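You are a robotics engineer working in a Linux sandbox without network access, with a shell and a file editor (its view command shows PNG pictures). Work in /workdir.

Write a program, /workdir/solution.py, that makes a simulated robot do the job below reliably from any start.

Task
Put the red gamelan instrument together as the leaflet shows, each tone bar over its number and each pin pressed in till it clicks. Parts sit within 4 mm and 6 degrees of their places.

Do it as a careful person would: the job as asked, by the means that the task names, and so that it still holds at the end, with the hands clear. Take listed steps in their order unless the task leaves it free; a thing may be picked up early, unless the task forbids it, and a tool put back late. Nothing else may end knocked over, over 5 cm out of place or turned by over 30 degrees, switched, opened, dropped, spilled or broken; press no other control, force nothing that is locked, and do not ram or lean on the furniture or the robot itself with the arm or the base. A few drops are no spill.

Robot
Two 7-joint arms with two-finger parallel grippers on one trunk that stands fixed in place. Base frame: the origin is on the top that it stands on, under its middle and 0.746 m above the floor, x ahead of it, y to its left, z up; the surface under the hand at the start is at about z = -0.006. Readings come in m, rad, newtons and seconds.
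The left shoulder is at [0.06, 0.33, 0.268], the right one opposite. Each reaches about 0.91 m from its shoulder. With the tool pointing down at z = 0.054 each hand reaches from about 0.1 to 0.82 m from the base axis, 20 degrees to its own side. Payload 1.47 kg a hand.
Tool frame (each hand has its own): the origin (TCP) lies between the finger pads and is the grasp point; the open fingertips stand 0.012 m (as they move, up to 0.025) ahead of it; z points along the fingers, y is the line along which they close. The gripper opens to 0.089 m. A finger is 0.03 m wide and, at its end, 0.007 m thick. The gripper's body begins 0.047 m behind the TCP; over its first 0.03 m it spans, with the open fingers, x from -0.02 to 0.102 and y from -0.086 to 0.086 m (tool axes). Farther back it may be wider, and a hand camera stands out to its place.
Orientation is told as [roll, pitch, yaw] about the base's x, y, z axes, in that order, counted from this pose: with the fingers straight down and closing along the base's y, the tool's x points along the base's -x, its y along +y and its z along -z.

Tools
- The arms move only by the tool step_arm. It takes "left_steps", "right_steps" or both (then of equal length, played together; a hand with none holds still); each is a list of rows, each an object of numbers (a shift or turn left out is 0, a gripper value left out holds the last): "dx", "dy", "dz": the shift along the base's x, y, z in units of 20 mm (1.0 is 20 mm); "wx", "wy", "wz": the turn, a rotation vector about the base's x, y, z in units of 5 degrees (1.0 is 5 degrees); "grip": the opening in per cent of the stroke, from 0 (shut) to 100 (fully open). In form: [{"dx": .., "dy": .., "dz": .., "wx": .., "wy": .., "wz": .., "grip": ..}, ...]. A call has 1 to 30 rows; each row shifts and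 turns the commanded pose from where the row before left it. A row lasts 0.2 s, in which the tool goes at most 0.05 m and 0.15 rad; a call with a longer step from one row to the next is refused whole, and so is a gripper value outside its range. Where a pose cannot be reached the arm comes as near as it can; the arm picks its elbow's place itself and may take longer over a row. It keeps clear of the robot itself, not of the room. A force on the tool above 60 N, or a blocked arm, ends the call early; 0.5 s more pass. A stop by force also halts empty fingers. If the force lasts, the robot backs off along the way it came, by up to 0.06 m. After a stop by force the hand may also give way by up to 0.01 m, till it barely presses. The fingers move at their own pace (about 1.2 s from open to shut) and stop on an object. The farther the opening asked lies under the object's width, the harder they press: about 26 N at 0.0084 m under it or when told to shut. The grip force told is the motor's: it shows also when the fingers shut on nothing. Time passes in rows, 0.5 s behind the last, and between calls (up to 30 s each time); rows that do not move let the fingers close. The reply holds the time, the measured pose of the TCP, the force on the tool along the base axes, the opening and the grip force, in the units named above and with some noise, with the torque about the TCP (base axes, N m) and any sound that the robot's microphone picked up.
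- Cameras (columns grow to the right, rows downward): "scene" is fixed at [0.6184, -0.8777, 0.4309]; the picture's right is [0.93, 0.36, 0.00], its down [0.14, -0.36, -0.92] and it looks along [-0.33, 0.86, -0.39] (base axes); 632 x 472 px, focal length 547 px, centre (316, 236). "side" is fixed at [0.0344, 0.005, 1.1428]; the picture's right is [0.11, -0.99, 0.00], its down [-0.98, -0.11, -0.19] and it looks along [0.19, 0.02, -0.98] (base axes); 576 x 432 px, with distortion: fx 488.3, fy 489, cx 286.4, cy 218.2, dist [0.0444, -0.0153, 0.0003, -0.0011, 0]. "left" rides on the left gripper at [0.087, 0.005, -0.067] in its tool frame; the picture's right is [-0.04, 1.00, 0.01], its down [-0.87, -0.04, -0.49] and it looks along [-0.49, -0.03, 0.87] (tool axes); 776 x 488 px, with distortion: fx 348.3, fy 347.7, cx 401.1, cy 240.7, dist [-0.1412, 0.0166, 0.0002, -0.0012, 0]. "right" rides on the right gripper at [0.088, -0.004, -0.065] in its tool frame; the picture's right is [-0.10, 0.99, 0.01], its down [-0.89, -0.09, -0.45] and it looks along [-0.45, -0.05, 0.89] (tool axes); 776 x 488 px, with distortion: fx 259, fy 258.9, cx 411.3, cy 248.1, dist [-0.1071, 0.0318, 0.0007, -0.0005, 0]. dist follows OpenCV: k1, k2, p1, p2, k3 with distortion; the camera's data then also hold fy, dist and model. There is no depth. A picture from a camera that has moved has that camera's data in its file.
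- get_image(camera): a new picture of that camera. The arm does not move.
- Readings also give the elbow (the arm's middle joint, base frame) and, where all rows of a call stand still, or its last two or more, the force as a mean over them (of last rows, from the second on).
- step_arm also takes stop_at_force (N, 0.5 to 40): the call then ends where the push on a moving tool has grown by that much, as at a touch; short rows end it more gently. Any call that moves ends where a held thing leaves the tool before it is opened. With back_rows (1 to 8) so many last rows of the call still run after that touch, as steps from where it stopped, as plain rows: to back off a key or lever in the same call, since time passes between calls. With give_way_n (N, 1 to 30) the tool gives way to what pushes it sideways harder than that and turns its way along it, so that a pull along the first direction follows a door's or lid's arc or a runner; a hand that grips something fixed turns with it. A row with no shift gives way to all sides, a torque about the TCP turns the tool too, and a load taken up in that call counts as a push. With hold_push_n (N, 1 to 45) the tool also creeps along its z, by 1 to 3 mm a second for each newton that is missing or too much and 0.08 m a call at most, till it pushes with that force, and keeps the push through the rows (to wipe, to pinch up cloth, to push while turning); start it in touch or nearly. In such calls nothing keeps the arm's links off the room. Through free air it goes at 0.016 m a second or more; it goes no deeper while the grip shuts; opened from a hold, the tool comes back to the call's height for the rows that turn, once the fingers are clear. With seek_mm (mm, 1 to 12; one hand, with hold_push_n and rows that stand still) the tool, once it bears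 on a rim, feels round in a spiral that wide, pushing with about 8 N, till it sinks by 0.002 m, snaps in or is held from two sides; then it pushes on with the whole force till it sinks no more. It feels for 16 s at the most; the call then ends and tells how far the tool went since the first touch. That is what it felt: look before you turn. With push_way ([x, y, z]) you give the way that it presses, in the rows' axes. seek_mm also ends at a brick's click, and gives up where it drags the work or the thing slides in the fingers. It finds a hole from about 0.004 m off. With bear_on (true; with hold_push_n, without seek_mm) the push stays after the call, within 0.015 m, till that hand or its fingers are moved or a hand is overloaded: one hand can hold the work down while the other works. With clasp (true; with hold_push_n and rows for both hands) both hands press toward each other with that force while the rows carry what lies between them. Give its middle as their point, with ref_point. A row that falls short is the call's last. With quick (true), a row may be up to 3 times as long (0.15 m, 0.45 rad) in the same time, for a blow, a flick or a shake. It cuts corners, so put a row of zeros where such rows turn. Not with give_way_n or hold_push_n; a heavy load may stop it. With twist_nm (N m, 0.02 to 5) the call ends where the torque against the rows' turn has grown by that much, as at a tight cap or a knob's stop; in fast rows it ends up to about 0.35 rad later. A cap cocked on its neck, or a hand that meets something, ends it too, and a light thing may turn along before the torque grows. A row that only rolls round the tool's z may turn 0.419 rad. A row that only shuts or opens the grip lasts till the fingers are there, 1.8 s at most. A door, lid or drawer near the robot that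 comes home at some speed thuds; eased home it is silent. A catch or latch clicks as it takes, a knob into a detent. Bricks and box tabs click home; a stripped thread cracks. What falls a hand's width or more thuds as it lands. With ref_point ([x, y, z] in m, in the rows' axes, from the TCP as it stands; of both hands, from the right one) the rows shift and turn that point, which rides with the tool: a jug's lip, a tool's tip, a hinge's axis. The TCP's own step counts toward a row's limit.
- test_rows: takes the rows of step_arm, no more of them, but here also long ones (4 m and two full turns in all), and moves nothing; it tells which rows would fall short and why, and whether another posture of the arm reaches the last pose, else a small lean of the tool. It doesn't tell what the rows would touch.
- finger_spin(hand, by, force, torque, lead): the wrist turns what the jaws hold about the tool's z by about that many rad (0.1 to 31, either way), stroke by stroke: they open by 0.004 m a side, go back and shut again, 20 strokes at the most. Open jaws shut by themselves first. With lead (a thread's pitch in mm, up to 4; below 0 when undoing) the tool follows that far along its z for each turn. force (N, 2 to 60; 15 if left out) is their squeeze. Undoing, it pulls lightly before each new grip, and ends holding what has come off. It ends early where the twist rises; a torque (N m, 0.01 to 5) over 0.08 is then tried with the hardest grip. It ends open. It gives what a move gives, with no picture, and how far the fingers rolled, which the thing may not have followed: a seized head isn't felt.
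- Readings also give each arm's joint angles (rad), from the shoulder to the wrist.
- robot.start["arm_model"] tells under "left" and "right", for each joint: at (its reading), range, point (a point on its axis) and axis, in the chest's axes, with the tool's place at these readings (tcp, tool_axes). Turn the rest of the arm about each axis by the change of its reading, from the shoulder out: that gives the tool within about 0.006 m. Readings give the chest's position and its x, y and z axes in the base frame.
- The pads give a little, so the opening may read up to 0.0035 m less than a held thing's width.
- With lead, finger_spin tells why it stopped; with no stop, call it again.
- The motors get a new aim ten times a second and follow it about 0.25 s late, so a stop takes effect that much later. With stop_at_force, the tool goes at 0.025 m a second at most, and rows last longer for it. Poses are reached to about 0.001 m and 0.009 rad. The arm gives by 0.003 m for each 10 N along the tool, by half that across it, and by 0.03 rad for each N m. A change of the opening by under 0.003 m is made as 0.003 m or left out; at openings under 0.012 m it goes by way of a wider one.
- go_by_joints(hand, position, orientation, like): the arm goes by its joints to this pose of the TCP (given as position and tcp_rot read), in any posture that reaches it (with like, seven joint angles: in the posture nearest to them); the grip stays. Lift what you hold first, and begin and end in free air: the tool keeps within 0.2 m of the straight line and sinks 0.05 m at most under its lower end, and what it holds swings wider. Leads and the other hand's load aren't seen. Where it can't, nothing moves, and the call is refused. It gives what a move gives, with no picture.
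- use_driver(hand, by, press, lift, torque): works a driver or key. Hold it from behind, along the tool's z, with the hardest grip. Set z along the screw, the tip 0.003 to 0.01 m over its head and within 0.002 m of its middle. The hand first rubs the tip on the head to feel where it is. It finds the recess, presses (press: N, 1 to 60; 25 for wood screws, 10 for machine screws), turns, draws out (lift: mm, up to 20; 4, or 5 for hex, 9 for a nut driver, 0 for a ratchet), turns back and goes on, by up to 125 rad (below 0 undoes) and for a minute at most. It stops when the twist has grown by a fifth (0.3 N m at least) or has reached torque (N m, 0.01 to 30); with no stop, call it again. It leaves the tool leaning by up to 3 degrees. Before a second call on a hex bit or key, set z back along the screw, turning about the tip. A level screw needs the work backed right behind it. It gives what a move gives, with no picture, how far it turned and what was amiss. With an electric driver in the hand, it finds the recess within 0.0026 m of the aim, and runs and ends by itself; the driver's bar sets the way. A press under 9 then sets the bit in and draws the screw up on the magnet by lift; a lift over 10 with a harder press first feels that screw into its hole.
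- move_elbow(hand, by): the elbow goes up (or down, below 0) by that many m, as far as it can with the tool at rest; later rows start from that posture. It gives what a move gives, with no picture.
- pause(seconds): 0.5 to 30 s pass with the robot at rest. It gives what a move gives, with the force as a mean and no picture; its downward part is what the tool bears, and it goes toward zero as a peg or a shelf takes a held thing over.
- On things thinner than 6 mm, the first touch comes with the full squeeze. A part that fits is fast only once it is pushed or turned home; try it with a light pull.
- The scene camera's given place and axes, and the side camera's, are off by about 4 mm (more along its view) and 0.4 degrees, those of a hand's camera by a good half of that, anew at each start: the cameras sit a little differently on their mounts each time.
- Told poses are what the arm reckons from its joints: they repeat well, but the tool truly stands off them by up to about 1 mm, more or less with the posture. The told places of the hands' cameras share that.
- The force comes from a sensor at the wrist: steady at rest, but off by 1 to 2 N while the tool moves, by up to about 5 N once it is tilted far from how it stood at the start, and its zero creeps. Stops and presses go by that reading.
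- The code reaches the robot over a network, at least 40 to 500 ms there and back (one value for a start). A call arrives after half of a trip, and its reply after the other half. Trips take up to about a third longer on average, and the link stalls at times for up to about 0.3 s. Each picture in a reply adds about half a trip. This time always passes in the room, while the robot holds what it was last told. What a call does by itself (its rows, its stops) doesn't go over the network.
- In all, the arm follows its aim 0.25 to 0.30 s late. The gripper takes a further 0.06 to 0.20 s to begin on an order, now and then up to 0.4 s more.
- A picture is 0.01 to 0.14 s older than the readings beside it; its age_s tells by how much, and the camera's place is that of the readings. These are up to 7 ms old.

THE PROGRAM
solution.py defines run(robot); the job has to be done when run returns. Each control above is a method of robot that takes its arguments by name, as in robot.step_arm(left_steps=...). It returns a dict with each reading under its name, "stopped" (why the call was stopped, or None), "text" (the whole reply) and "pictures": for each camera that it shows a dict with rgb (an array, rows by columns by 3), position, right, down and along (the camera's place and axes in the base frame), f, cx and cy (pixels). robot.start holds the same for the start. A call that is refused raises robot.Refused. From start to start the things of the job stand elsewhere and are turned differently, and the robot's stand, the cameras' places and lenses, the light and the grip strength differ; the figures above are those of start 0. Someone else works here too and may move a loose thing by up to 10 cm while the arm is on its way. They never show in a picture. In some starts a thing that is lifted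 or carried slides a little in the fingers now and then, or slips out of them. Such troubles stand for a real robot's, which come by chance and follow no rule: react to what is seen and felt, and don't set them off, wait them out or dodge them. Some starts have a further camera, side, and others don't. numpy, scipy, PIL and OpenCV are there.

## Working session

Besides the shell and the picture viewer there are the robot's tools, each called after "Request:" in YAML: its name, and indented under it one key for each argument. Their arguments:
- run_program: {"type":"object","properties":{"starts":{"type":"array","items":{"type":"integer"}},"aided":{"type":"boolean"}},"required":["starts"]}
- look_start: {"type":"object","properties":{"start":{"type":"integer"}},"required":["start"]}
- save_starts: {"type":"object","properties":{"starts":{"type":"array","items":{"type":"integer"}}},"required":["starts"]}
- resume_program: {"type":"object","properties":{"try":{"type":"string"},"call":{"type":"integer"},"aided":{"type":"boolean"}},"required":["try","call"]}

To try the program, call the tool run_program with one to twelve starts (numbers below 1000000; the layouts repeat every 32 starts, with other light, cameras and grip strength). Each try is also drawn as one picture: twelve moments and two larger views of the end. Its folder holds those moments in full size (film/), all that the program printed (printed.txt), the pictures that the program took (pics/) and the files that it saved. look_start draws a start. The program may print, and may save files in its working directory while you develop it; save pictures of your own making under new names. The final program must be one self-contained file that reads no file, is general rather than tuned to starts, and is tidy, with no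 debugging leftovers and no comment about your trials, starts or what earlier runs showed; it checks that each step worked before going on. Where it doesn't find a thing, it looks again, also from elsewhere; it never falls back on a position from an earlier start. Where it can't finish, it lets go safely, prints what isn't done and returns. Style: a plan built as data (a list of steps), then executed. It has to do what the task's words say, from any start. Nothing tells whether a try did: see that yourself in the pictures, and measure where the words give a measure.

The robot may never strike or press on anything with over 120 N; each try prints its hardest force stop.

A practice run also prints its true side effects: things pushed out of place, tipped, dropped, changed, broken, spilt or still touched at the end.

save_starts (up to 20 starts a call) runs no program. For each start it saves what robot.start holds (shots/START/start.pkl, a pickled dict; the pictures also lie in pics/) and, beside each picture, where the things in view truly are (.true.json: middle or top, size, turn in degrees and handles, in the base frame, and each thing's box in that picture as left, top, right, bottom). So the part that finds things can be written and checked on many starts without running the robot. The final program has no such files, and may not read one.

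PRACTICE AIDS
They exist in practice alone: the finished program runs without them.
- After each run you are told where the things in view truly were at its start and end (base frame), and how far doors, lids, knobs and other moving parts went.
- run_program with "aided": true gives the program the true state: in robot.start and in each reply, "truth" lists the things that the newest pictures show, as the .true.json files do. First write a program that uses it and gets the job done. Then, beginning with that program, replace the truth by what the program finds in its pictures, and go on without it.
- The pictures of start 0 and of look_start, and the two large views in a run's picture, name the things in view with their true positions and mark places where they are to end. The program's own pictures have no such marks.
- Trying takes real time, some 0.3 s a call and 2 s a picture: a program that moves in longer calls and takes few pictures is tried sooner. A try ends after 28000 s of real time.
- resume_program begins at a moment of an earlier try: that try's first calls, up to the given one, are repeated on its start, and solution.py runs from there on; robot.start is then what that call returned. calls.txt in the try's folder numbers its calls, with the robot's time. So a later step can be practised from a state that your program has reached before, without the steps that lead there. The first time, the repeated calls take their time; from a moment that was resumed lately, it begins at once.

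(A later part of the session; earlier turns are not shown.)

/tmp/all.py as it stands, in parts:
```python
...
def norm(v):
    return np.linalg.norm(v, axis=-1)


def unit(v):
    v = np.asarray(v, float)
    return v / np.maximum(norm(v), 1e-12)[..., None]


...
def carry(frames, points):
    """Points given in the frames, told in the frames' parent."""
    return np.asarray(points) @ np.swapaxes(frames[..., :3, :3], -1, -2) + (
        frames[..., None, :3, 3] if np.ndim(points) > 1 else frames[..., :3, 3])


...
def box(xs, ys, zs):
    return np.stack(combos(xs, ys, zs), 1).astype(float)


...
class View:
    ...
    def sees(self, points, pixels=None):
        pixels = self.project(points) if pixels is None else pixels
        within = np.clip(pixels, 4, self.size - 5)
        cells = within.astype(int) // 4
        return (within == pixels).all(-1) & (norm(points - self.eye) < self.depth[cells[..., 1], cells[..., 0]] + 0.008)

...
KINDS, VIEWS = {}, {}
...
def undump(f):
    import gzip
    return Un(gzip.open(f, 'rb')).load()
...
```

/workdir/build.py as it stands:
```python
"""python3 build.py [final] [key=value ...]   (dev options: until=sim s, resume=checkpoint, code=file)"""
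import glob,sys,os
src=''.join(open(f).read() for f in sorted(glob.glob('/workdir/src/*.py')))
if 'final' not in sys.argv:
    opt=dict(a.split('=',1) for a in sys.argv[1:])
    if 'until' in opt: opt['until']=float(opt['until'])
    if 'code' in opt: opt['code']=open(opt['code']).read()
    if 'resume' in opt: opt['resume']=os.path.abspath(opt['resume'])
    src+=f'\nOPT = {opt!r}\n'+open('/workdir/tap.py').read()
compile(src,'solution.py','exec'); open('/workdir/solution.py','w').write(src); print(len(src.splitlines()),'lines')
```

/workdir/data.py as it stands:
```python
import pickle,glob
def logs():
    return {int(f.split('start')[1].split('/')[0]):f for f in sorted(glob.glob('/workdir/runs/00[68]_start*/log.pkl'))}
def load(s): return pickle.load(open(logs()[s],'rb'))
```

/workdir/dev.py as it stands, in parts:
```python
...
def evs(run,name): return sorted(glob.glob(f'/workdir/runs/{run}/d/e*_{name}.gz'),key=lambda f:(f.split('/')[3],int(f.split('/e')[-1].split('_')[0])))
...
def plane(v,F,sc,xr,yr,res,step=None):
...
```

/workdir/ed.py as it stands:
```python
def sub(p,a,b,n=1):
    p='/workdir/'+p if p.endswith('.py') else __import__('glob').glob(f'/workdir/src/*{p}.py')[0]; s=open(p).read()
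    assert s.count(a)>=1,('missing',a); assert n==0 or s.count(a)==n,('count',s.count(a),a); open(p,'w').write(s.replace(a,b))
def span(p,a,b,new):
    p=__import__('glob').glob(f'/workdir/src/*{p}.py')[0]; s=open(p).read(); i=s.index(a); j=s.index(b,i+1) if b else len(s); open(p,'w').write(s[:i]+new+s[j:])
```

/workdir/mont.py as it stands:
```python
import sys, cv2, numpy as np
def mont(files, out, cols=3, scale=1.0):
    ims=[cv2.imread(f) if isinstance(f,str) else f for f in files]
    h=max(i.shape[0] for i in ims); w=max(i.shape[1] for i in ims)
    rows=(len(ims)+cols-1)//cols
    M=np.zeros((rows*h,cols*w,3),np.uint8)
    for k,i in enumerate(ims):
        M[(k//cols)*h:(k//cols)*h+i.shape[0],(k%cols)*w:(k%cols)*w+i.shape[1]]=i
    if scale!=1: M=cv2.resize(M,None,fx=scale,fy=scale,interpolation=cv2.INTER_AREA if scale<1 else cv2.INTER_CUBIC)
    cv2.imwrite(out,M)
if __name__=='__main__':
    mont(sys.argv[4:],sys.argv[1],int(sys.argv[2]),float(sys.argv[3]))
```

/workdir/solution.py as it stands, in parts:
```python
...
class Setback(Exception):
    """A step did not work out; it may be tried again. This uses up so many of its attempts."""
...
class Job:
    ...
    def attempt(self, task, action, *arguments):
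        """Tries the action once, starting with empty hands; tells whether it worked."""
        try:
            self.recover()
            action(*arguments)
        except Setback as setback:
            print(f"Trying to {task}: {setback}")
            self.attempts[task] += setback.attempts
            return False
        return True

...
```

```bash
cd /workdir; cat src/00_geometry.py src/30_trough.py src/50_room.py
```

```text
"""Puts the red gamelan instrument together: seven tone bars, their pins, two scrolls and the mallet.

The leaflet's steps are built as a list (build_plan) and then executed one by one (Job.execute).
Parts are found by fitting their shapes to the pictures. Each step is checked, by sight or by the pin's
click, before the next one begins, and is tried again if it did not work.
"""

import itertools
from collections import Counter, namedtuple
from contextlib import suppress

import cv2
import numpy as np
from scipy import ndimage
from scipy.spatial import ConvexHull, KDTree
from scipy.spatial.transform import Rotation

MM, DEGREE, FAR = 0.001, np.pi / 180, 9.0
HANDS = ("left", "right")
OTHER = {"left": "right", "right": "left"}
EX, EY, EZ = np.eye(3)


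class Setback(Exception):
    """A step did not work out; it may be tried again. This uses up so many of its attempts."""
    attempts = 1


class Missing(Setback):
    """A part was not found anywhere on the table."""
    attempts = 4


class Slip(Setback):
    """A part has left the hand that held it."""


class NoWay(Setback):
    """An arm cannot get to where it was to go."""


# --------------------------------------------------------------------------
# Geometry. Poses are 4 x 4 matrices; all helpers take stacks of them, too.
# --------------------------------------------------------------------------

def norm(v):
    return np.linalg.norm(v, axis=-1)


def unit(v):
    v = np.asarray(v, float)
    return v / np.maximum(norm(v), 1e-12)[..., None]


def pose(rot=np.eye(3), at=(0, 0, 0)):
    rot, at = np.asarray(rot), np.asarray(at)
    out = np.zeros(np.broadcast_shapes(rot.shape[:-2], at.shape[:-1]) + (4, 4))
    out[..., :3, :3], out[..., :3, 3], out[..., 3, 3] = rot, at, 1
    return out


def inv(frames):
    return np.linalg.inv(frames)


def carry(frames, points):
    """Points given in the frames, told in the frames' parent."""
    return np.asarray(points) @ np.swapaxes(frames[..., :3, :3], -1, -2) + (
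        frames[..., None, :3, 3] if np.ndim(points) > 1 else frames[..., :3, 3])


def shifted(frames, by):
    return pose(at=by) @ frames


def turn(axis, angle):
    """Rotation matrices about unit axes."""
    k = np.cross(np.eye(3), np.asarray(axis, float)[..., None, :])
    angle = np.asarray(angle, float)[..., None, None]
    return np.eye(3) + np.sin(angle) * k + (1 - np.cos(angle)) * k @ k


def axes(z, x):
    """Rotation matrices with the given z axis and an x axis as near as can be to x."""
    z = unit(z)
    y = unit(np.cross(z, x))
    return np.stack(np.broadcast_arrays(np.cross(y, z), y, z), -1)


def nudge(twist):
    """The pose that shifts by twist[:3] and turns by the rotation vector twist[3:6]."""
    return pose(turn(unit(twist[..., 3:6]), norm(twist[..., 3:6])), twist[..., :3])


def twist_between(start, goal):
    """The shift and the rotation vector, in the room's axes, that take one pose to another."""
    return np.r_[goal[:3, 3] - start[:3, 3], Rotation.from_matrix(goal[:3, :3] @ start[:3, :3].T).as_rotvec()]


def heading(angle):
    return np.stack([np.cos(angle), np.sin(angle), np.zeros_like(angle)], -1)


def angle_between(a, b):
    trace = np.sum(a[..., :3, :3] * b[..., :3, :3], axis=(-1, -2))
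    return np.arccos(np.clip((trace - 1) / 2, -1, 1))


def combos(*values):
    """All combinations of the values, as one array for each argument."""
    return [g.ravel() for g in np.meshgrid(*values, indexing="ij")]


def around(count):
    return np.arange(count) * 2 * np.pi / count


def box(xs, ys, zs):
    return np.stack(combos(xs, ys, zs), 1).astype(float)


class Solid:
    """A convex body, given by points."""

    def __init__(self, points):
        hull = ConvexHull(points)
        self.corners = np.asarray(points)[hull.vertices]
        planes = np.unique(hull.equations.round(6), axis=0)
        self.normals, self.offsets = planes[:, :3], planes[:, 3]

    def distance(self, points):
        """A lower bound of the distance; below 0 inside."""
        return (points @ self.normals.T + self.offsets).max(-1)

    def hit(self, eye, rays):
        """How far each ray goes before it meets the body."""
        slope = rays @ self.normals.T
        cross = -(self.normals @ eye + self.offsets) / np.where(np.abs(slope) < 1e-9, 1e-9, slope)
        enter, leave = np.where(slope < 0, cross, 0).max(-1), np.where(slope >= 0, cross, FAR).min(-1)
        return np.where(np.maximum(enter, 0) < leave, enter, FAR)


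# --------------------------------------------------------------------------
# The things' shapes at scale 1. The trough's frame lies in the middle of its
# top: x runs from place 1 to place 7, y from the sockets to the posts.
# --------------------------------------------------------------------------

TROUGH_HALF, TROUGH_HEIGHT, MORTISE_X, PIN_ENGAGED = (0.245, 0.075), 0.0555, 0.222, 0.0135
BAR_X = (np.arange(7) - 3) * 0.058
BAR_HOLE_Y = np.linspace(0.054, 0.033, 7)


def trough_shape(*mortises):
    pits = [rectangle(0.1997, 0.0138, 0.02)]
    pits += [rectangle(0.009, 0.0141, 0.005) + [x, 0, 0] for x in mortises]
    pits += [rectangle(0.0027, 0.0027, 0.003) + [x, -y, 0] for x, y in zip(BAR_X, BAR_HOLE_Y)]
    rope = rectangle(0.196, 0.0031, 0.018) + [0, 0, 0.0037]
    ropes = [rope + side * (0.0335 - 0.0604 * rope[..., :1]) * EY for side in (1, -1)]
    return Shape([(rectangle(*TROUGH_HALF, 0.015), Paint(2 * RED), 0.02, 0, False),
                  (np.concatenate(pits), Paint(-2 * RED), 0.003, 0, False),
                  (np.concatenate(ropes), Paint(2 * GREEN), 0.003, 0, False)])


TROUGH, PLAIN_TROUGH = trough_shape(-MORTISE_X, MORTISE_X), trough_shape()
TROUGH_TOP = Shape([(rectangle(*TROUGH_HALF, 0.04), Paint(RED - GREEN), 0.015, 0, False),
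                    (rectangle(*TROUGH_HALF, 0.04), Paint(RED), 0.015, 0, False)])
LEAFLET = Shape([(rectangle(0.21, 0.151, 0.03) + 0.151 * EY, Paint(RED + 0.5 * BLUE), 0.008, 0, False)])
LEAFLET_SLOPE = 60 * DEGREE
PAPER = np.array([0.043, 0.017, -0.06])
TABLE_HALF = (0.425, 0.65)
TABLE = Shape([(rectangle(*TABLE_HALF, 0.04), Paint((-3, 1.5, 1.5)), 0.03, 0, False)])


def trough_boxes():
    """The trough's body, its front shelf, the two cradles and the posts."""
    return ([box((-0.245, 0.245), (-0.075, 0.075), (-0.07, 0)), box((-0.085, 0.085), (-0.127, 0), (-0.07, -0.042))]
            + [box((x - 0.005, x + 0.005), (-0.121, -0.095), (-0.07, -0.014)) for x in (-0.035, 0.035)]
            + [box((-0.003, 0.003), (-0.003, 0.003), (0, 0.023)) + [x, y, 0] for x, y in zip(BAR_X, BAR_HOLE_Y)])


# --------------------------------------------------------------------------
# The room
# --------------------------------------------------------------------------

WIDE = (30, 20, 14, 10, 6, 3)


def level_poses(xs, ys, z, degrees):
    x, y, yaw = combos(xs, ys, degrees)
    return pose(turn(EZ, yaw * DEGREE), np.c_[x, y, np.full_like(x, z)])


def locate(shape, views, frames, width):
    """The best of these poses of a large thing, slid on the level to where it matches."""
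    frames = top_few(frames, shape.match(views[:3], frames, width), 5)
    frames, scores = shape.climb(views, frames, np.geomspace(width, 0.006, 12), LEVEL)
    if scores.max() < 0.25:
        raise Setback("the table, the trough or the leaflet is not in sight")
    return frames[scores.argmax()]


def trace(shape, views, frame, spread, reaches):
    """The frame, shifted, turned on the level and scaled to fit the edges; and their share."""
    def moved(params):
        return pose(turn(EZ, params[3]) @ frame[:3, :3] * (1 + params[4]), frame[:3, 3] + params[:3])

    params, share = fit_edges(views, lambda params, _: carry(moved(params), shape.segments), shape.paint.tint, spread, reaches)
    return moved(params), share


class Room:
    """The furniture, and the trough with what is fitted to it. Till they are measured, narrow bounds hold."""

    def __init__(self):
        self.trough, self.table, self.page, self.scale, self.table_z = None, None, None, 1.0, 0.0
        self.space = Solid(box((-0.7, 0.64), (-0.8, 0.52), (-1, 2)))
        self.leaflet = Solid(np.concatenate([box((0.46, 1), (-1, 1), [0]), box((0.62, 1), (-1, 1), [0.29])]))
        self.camera_fixes, self.fitted = {}, {}

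    @property
    def ceiling(self):
        """Nothing on the table but the leaflet reaches this high."""
        return self.table_z + 0.135 * self.scale

    @property
    def seated(self):
        return [Part(step.kind, self.place(step.seat)) for step in self.fitted.values()]

    @property
    def fixtures(self):
        return [self.leaflet] + [Solid(carry(self.trough, self.scale * corners)) for corners in trough_boxes()]

    @property
    def screens(self):
        """The solids that hide things from the cameras, once these are calibrated."""
        tops = [Solid(np.concatenate([part.corners, part.corners + 0.003 * EZ])) for part in self.seated]
        return self.fixtures[:2] + tops if self.camera_fixes else []

    def gap(self, balls):
        return (np.minimum(-self.space.distance(balls[..., :3]), self.leaflet.distance(balls[..., :3])) - balls[..., 3]).min(-1)

    def on_table(self, points, margin=0.0):
        return (np.abs(carry(inv(self.table), points)[..., :2]) < np.array(TABLE_HALF) - margin).all(-1)

    def find_trough(self, views):
        frames = level_poses(np.arange(0.2, 0.46, 0.025), np.arange(-0.33, 0.34, 0.03), 0.05, np.arange(-122, -57, 8))
        rough = locate(TROUGH_TOP, views, frames, 0.025)
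        scales, x, z = combos(np.arange(0.88, 1.13, 0.02), np.arange(-0.028, 0.029, 0.004), (-0.007, 0, 0.007))
        frames = rough @ pose(at=np.c_[x, 0 * x, z])
        best = TROUGH.match(views, frames @ pose(scales[:, None, None] * np.eye(3)), 0.005).argmax()
        self.trough, self.scale = frames[best], scales[best]
        self.fit_trough(views)

    def fit_trough(self, views):
        """Fits the trough's place and size together with how each hand camera truly sits."""
        def model(params, view):
            fix = nudge(params[5:].reshape(2, 6)[HANDS.index(view.camera)])
            trough = self.trough @ pose(turn(EZ, params[3]) * (self.scale + params[4]), params[:3])
            return carry(view.frame @ inv(view.frame @ fix) @ trough, TROUGH.segments)

        spread = np.r_[0.01, 0.01, 0.01, 0.03, 0.03, np.tile([0.002, 0.002, 0.003, 0.005, 0.005, 0.005], 2)]
        params, share = fit_edges([v for v in views if v.camera in HANDS], model, TROUGH.paint.tint, spread, (8, 6, 4, 3, 2, 2))
        if share < 0.6:
            raise Setback("the trough does not show clearly")
        self.trough, self.scale = self.trough @ pose(turn(EZ, params[3]), params[:3]), self.scale + params[4]
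        self.table_z = self.trough[2, 3] - TROUGH_HEIGHT * self.scale
        return nudge(params[5:].reshape(2, 6))

    def calibrate(self, views):
        """Finds each hand camera's true seat and, from the leaflet's white, its colour cast."""
        paper = carry(self.page, box(np.linspace(-0.19, 0.19, 20), np.linspace(0.01, 0.21, 10), [0.003]))
        for hand, fix in zip(HANDS, self.fit_trough(views)):
            own = [view for view in views if view.camera == hand]
            whites = np.concatenate([view.colour(paper[view.sees(paper)]) for view in own] + [np.ones((1, 3))])
            self.camera_fixes[hand] = fix, np.exp(PAPER - np.median(whites - whites.mean(1, keepdims=True), 0))
            for view in own:
                view.correct(*self.camera_fixes[hand])

    def find_furniture(self, views):
        """The table, whose far edge and left end have walls near them, and the leaflet on its easel."""
        near = np.arange(-0.09, 0.1, 0.03)
        frames = level_poses(self.trough[0, 3] + near, self.trough[1, 3] + near, self.table_z, np.arange(-12, 13, 3))
        self.table, _ = trace(TABLE, views, locate(TABLE, views, frames, 0.04), (0.03, 0.03, 1e-5, 0.02, 1e-5), WIDE)
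        self.space = Solid(carry(self.table, box((-1.1, TABLE_HALF[0] - 0.005), (-0.95, TABLE_HALF[1] + 0.08), (-1, 2))))
        feet = level_poses(np.arange(-0.2, 0.21, 0.02), np.arange(0.15, 0.36, 0.012), -0.05 * self.scale, np.arange(-16, 17, 4))
        frames = np.concatenate([self.trough @ feet @ pose(size * turn(EX, LEAFLET_SLOPE)) for size in (0.98, 1.06)])
        self.page, _ = trace(LEAFLET, views, locate(LEAFLET, views, frames, 0.025), (0.01, 0.01, 0.002, 0.02, 0.05), WIDE)
        face = carry(self.page, LEAFLET.segments[:, 0])
        back = face - 0.02 * unit(self.page[:3, 2] * [1, 1, 0])
        self.leaflet = Solid(np.concatenate([face, back, face - 0.02 * self.page[:3, 1], back * [1, 1, 0] - 0.02 * EZ]))

    def place(self, frame):
        """A pose that is told in the trough's frame at scale 1, in the room."""
        return self.trough @ pose(frame[:3, :3], self.scale * frame[:3, 3])

    def trough_drift(self, views, reach=0.0):
        """The move that takes the trough to where these views show it: about where it was, or within reach of that.

        Several views can do without the mortises, which the scrolls may cover.
        """
        shape = TROUGH if len(views) == 1 else PLAIN_TROUGH
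        frame = known = self.trough @ pose(self.scale * np.eye(3))
        if reach:
            near = np.arange(-reach, reach, 0.02)
            frame = locate(TROUGH_TOP, views, frame @ level_poses(near, near, 0, range(-30, 31, 6)), 0.02)
            frame, _ = trace(shape, views, frame, (0.01, 0.01, 1e-5, 0.03, 1e-5), WIDE[2:])
        seen, share = trace(shape, views, frame, (0.002, 0.002, 1e-5, 0.005, 1e-5), (8, 5, 3, 2))
        if share < 0.32:
            raise Setback("the trough is not where it was")
        return seen @ inv(known)

    def follow_trough(self, views, reach=0.0):
        """Takes over the trough's place from several views, if it has moved by more than they may err."""
        moved = self.trough_drift(views, reach) @ self.trough
        if norm(carry(moved - self.trough, TROUGH.middles)).max() > 0.0015:
            self.trough = moved


def clutter_heights(views, cells, table_z, levels, part):
    """How high wood or brass may stand on each cell: up to where some view looks past both it and the part."""
    points = cells[..., None, :] + (table_z + levels)[:, None] * EZ
    blocked = np.ones(points.shape[:-1], bool)
    for view in views:
        unsure, cover = points[blocked], np.zeros(view.size[::-1], np.float32)
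        cover[tuple(np.clip(view.project(part.points).round().astype(int), 0, view.size - 1).T[::-1])] = 1
        cover = ndimage.grey_closing(cover, int(0.014 * view.focal[0] / norm(part.centre - view.eye)) + 1)
        warmth = cover + view.log @ np.float32(RED - (GREEN + BLUE) / 2)
        blocked[blocked] = ~view.sees(unsure) | (pick(warmth, view.project(unsure)) > 0.12)
        blocked = np.logical_and.accumulate(blocked, -1)
    return np.append(-FAR, levels + 0.003)[blocked.sum(-1)]


class Clutter:
    """The wooden stands and blocks round a part, as a field of distances. A bar lies above its rack."""
    CELL, HALF, TOP = 0.0025, 0.12, 0.06

    def __init__(self, room, part, views):
        self.origin = np.append(part.centre[:2] - self.HALF, room.table_z)
        steps, levels = np.arange(0, 2 * self.HALF, self.CELL), np.linspace(0.006, 0.025 * room.scale, 6)
        cells = box(steps + self.origin[0], steps + self.origin[1], [0]).reshape(len(steps), len(steps), 3)
        heights = clutter_heights(views, cells, room.table_z, levels, part)
        own = ndimage.binary_fill_holes(KDTree(part.points[:, :2]).query(cells[..., :2])[0] < 0.004)
        trough = np.any([solid.distance(cells) < 0.003 for solid in room.fixtures[:2]], 0)
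        heights[own | trough | isinstance(part.kind, Bar)] = -FAR
        full = heights[..., None] > np.arange(0, self.TOP, self.CELL)
        full[0, 0, 0] = True
        outside, inside = ndimage.distance_transform_edt(~full), ndimage.distance_transform_edt(full)
        self.field = self.CELL * np.where(full, 0.5 - inside, outside - 0.5)

    def distance(self, points):
        return ndimage.map_coordinates(self.field, np.moveaxis((points - self.origin) / self.CELL, -1, 0), order=1, cval=FAR)
```

```bash
cd /workdir && cat > /tmp/a.py <<'E'
from dev import *
A=[];B=[]
for d in sorted(glob.glob('runs/038_*')):
    r=d.split('/')[1]; VIEWS.clear(); c=undump(evs(r,'carry_out')[0]); job=c['job']; R=job.room; V=job.stock.overviews
    P=carry(R.page,box(np.linspace(-.2,.2,9),np.linspace(.01,.29,9),[0.004]))
    v=max(V,key=lambda v:v.sees(P).mean()**3*v.focal[0]/norm(v.eye-P.mean(0))*abs(unit(v.eye-P.mean(0))@unit(R.page[:3,2])))
    A.append(plane(v,R.page,1,(-215,215),(-5,305),0.9))
    T=carry(R.trough,box(np.linspace(-.22,.22,9),(-.06,.06),[0.004])*R.scale)
    v=max(V,key=lambda v:v.sees(T).mean()**8*v.focal[0]/norm(v.eye-T.mean(0)))
    B.append(plane(v,R.trough,R.scale,(-250,250),(-130,80),0.6))
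mont(A,'v/a.png',4); mont(B,'v/b.png',2)
E
./py /tmp/a.py
```

```text
(no output)
```

View /workdir/v/a.png

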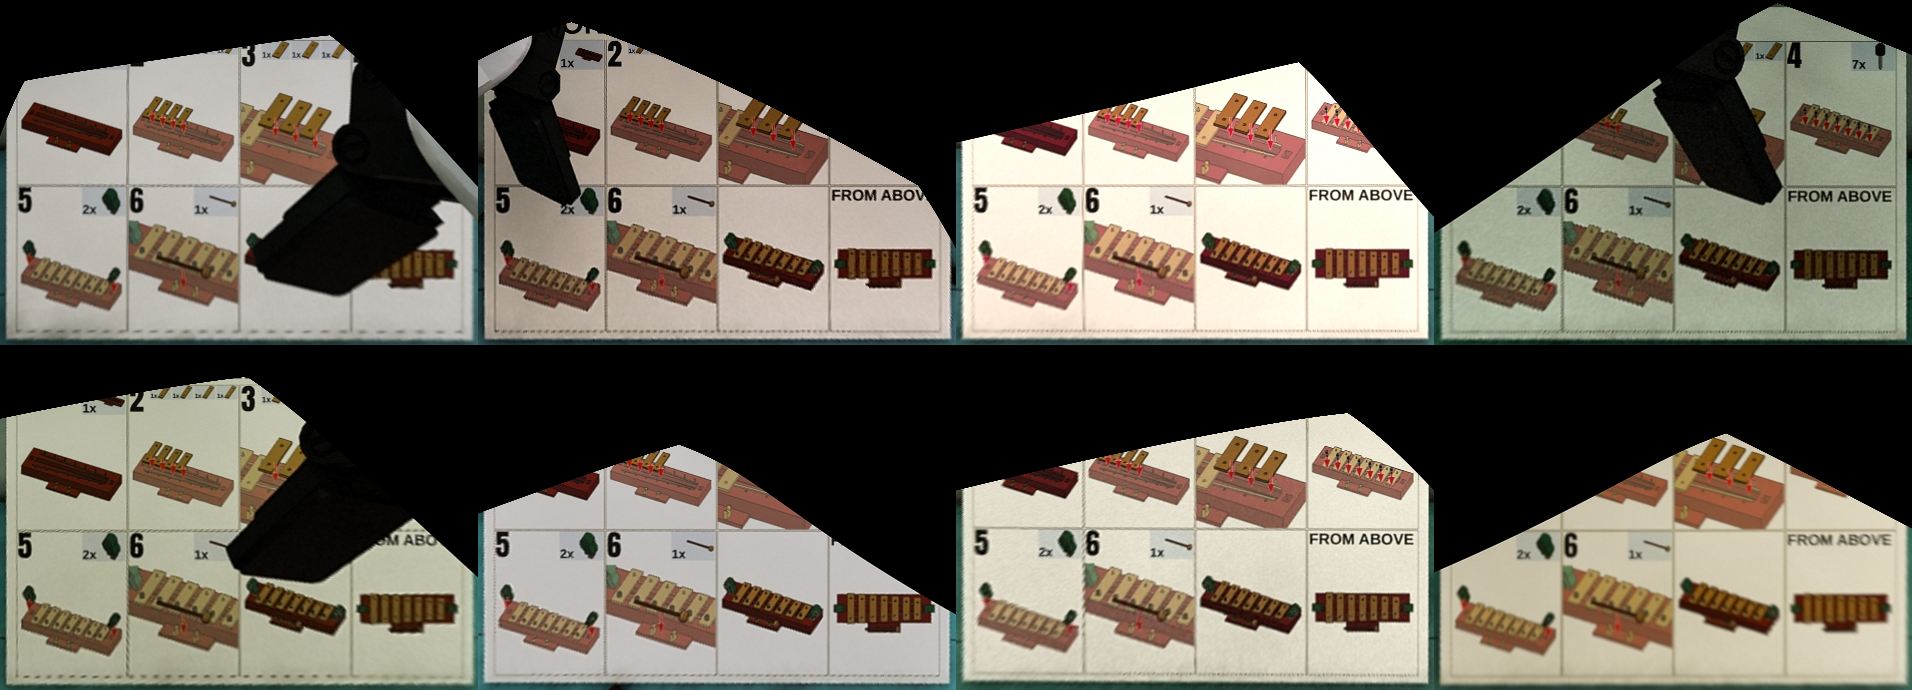

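View /workdir/v/b.png

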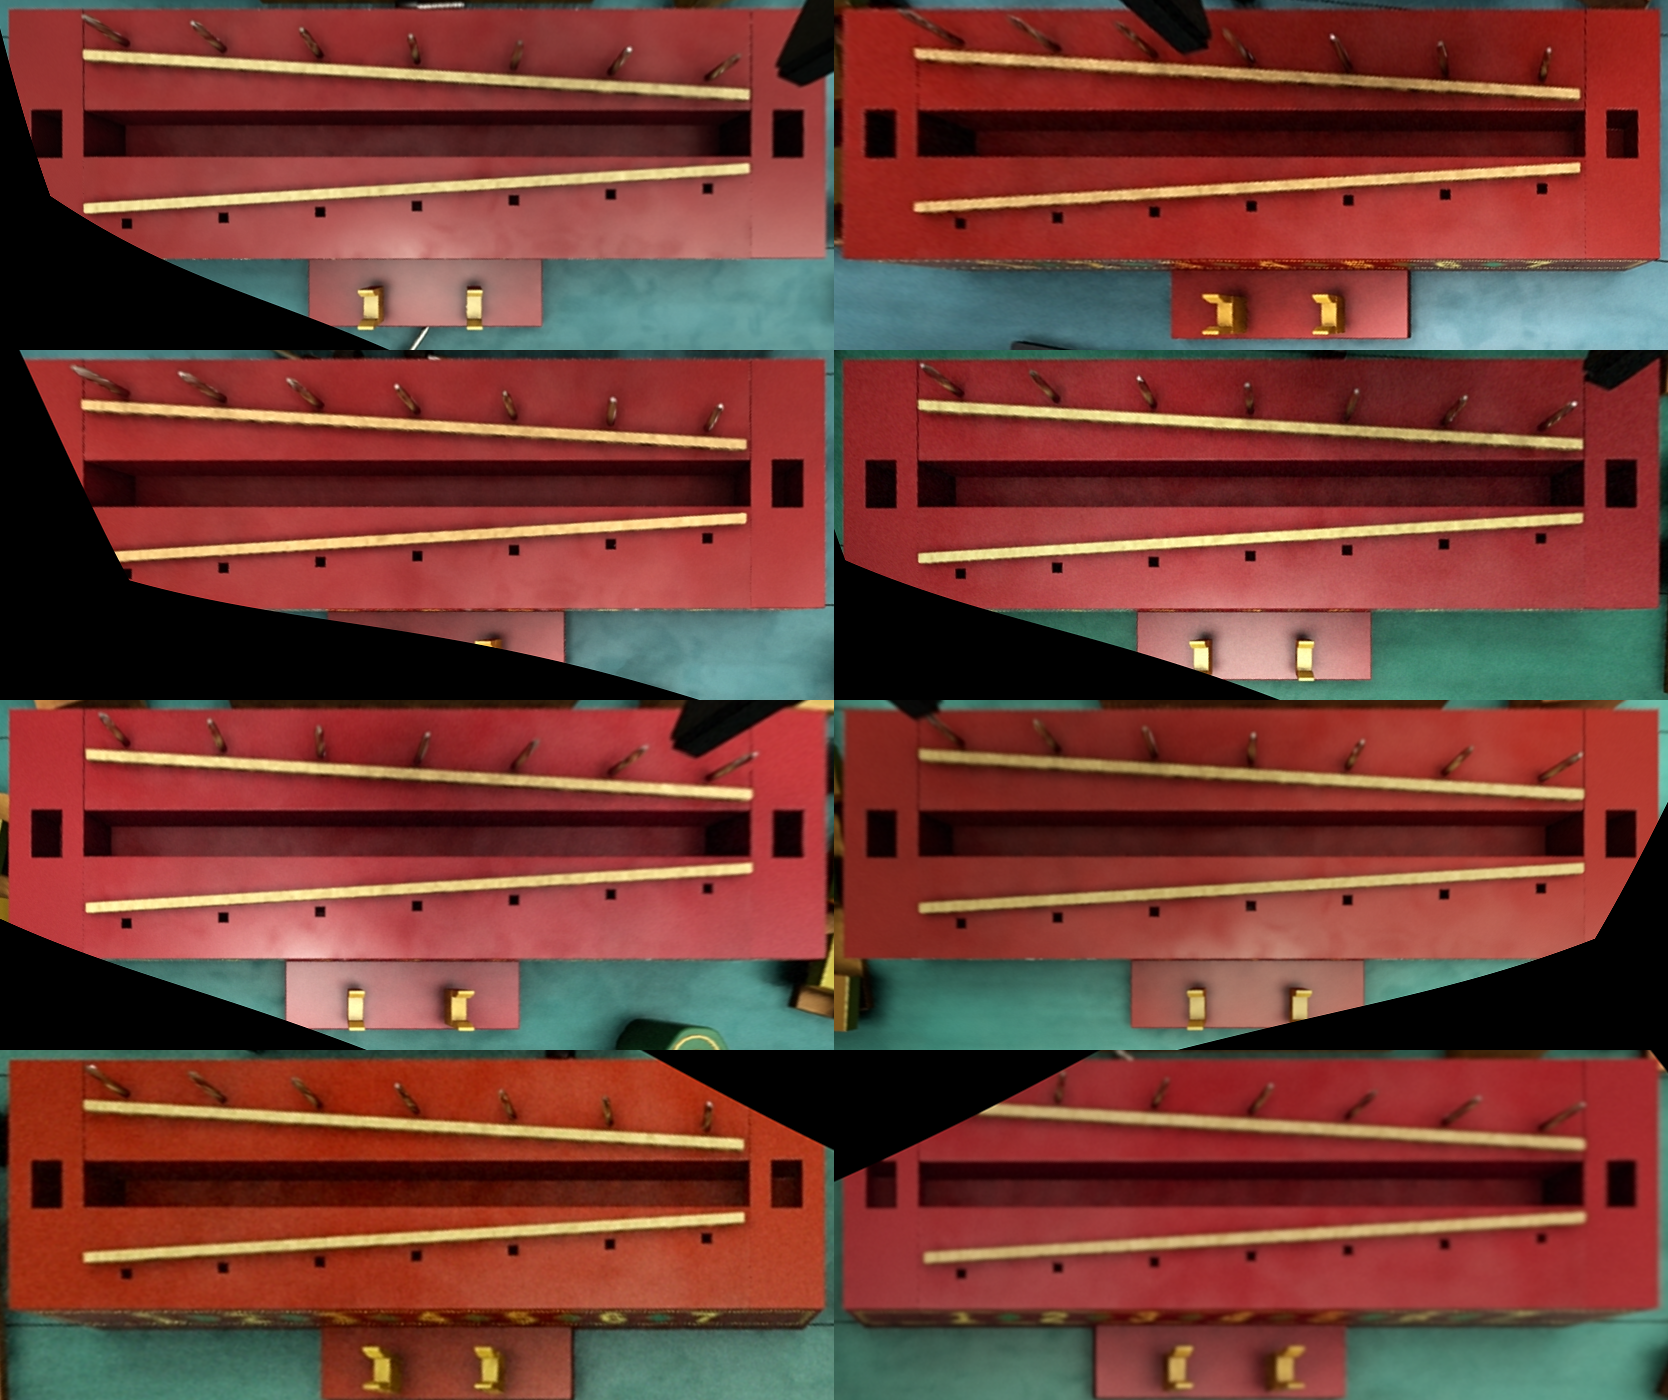

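```bash
cd /workdir && cat > /tmp/e.py <<'E'
from ed import *
sub('job','''        """Tries the action once, starting with empty hands; tells whether it worked."""
''','''        """Tries the action once, starting with empty hands; tells whether it worked.

        A reckoning that fails for want of data is a setback like any other.
        """
''')
sub('job',"        except Setback as setback:\n            print(","        except (Setback, ValueError, IndexError) as setback:\n            print(")
sub('job',"+= setback.attempts",'+= getattr(setback, "attempts", Setback.attempts)')
E
PYTHONPATH=. python3 /tmp/e.py; python3 build.py final; tail -52 solution.py | head -22; grep -n "open(\|pickle\|truth\|import \|OPT\|print(" solution.py; (python3 -m pyflakes solution.py 2>&1 || true) | head; awk 'length>150' solution.py | wc -l; cp solution.py final_v1.py
```

```text
2108 lines
            if load and body.grip(hand, 0) < EMPTY:
                frame = body.tool(hand) @ load.frame
                self.stock.loose.append(Part(load.kind, shifted(frame, (self.room.table_z + 0.02 - frame[2, 3]) * EZ)))
            elif load:
                body.loads[hand] = load
                self.set_down(hand)
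            body.rise(hand)

    def withdraw(self):
        for hand in HANDS:
            self.body.park(hand)

    def attempt(self, task, action, *arguments):
        """Tries the action once, starting with empty hands; tells whether it worked.

        A reckoning that fails for want of data is a setback like any other.
        """
        try:
            self.recover()
            action(*arguments)
        except (Setback, ValueError, IndexError) as setback:
            print(f"Trying to {task}: {setback}")
8:import itertools
9:from collections import Counter, namedtuple
10:from contextlib import suppress
12:import cv2
13:import numpy as np
14:from scipy import ndimage
15:from scipy.spatial import ConvexHull, KDTree
16:from scipy.spatial.transform import Rotation
2078:            print(f"Trying to {task}: {setback}")
2096:            print("Not done: take the hands away")
2097:        print("The instrument is complete." if finished else "Not done: " + "; ".join(task for task, *_ in to_do))
2103:        print("Not done: the trough was not found, so nothing is fitted.")
python3.13: No module named pyflakes
1
```

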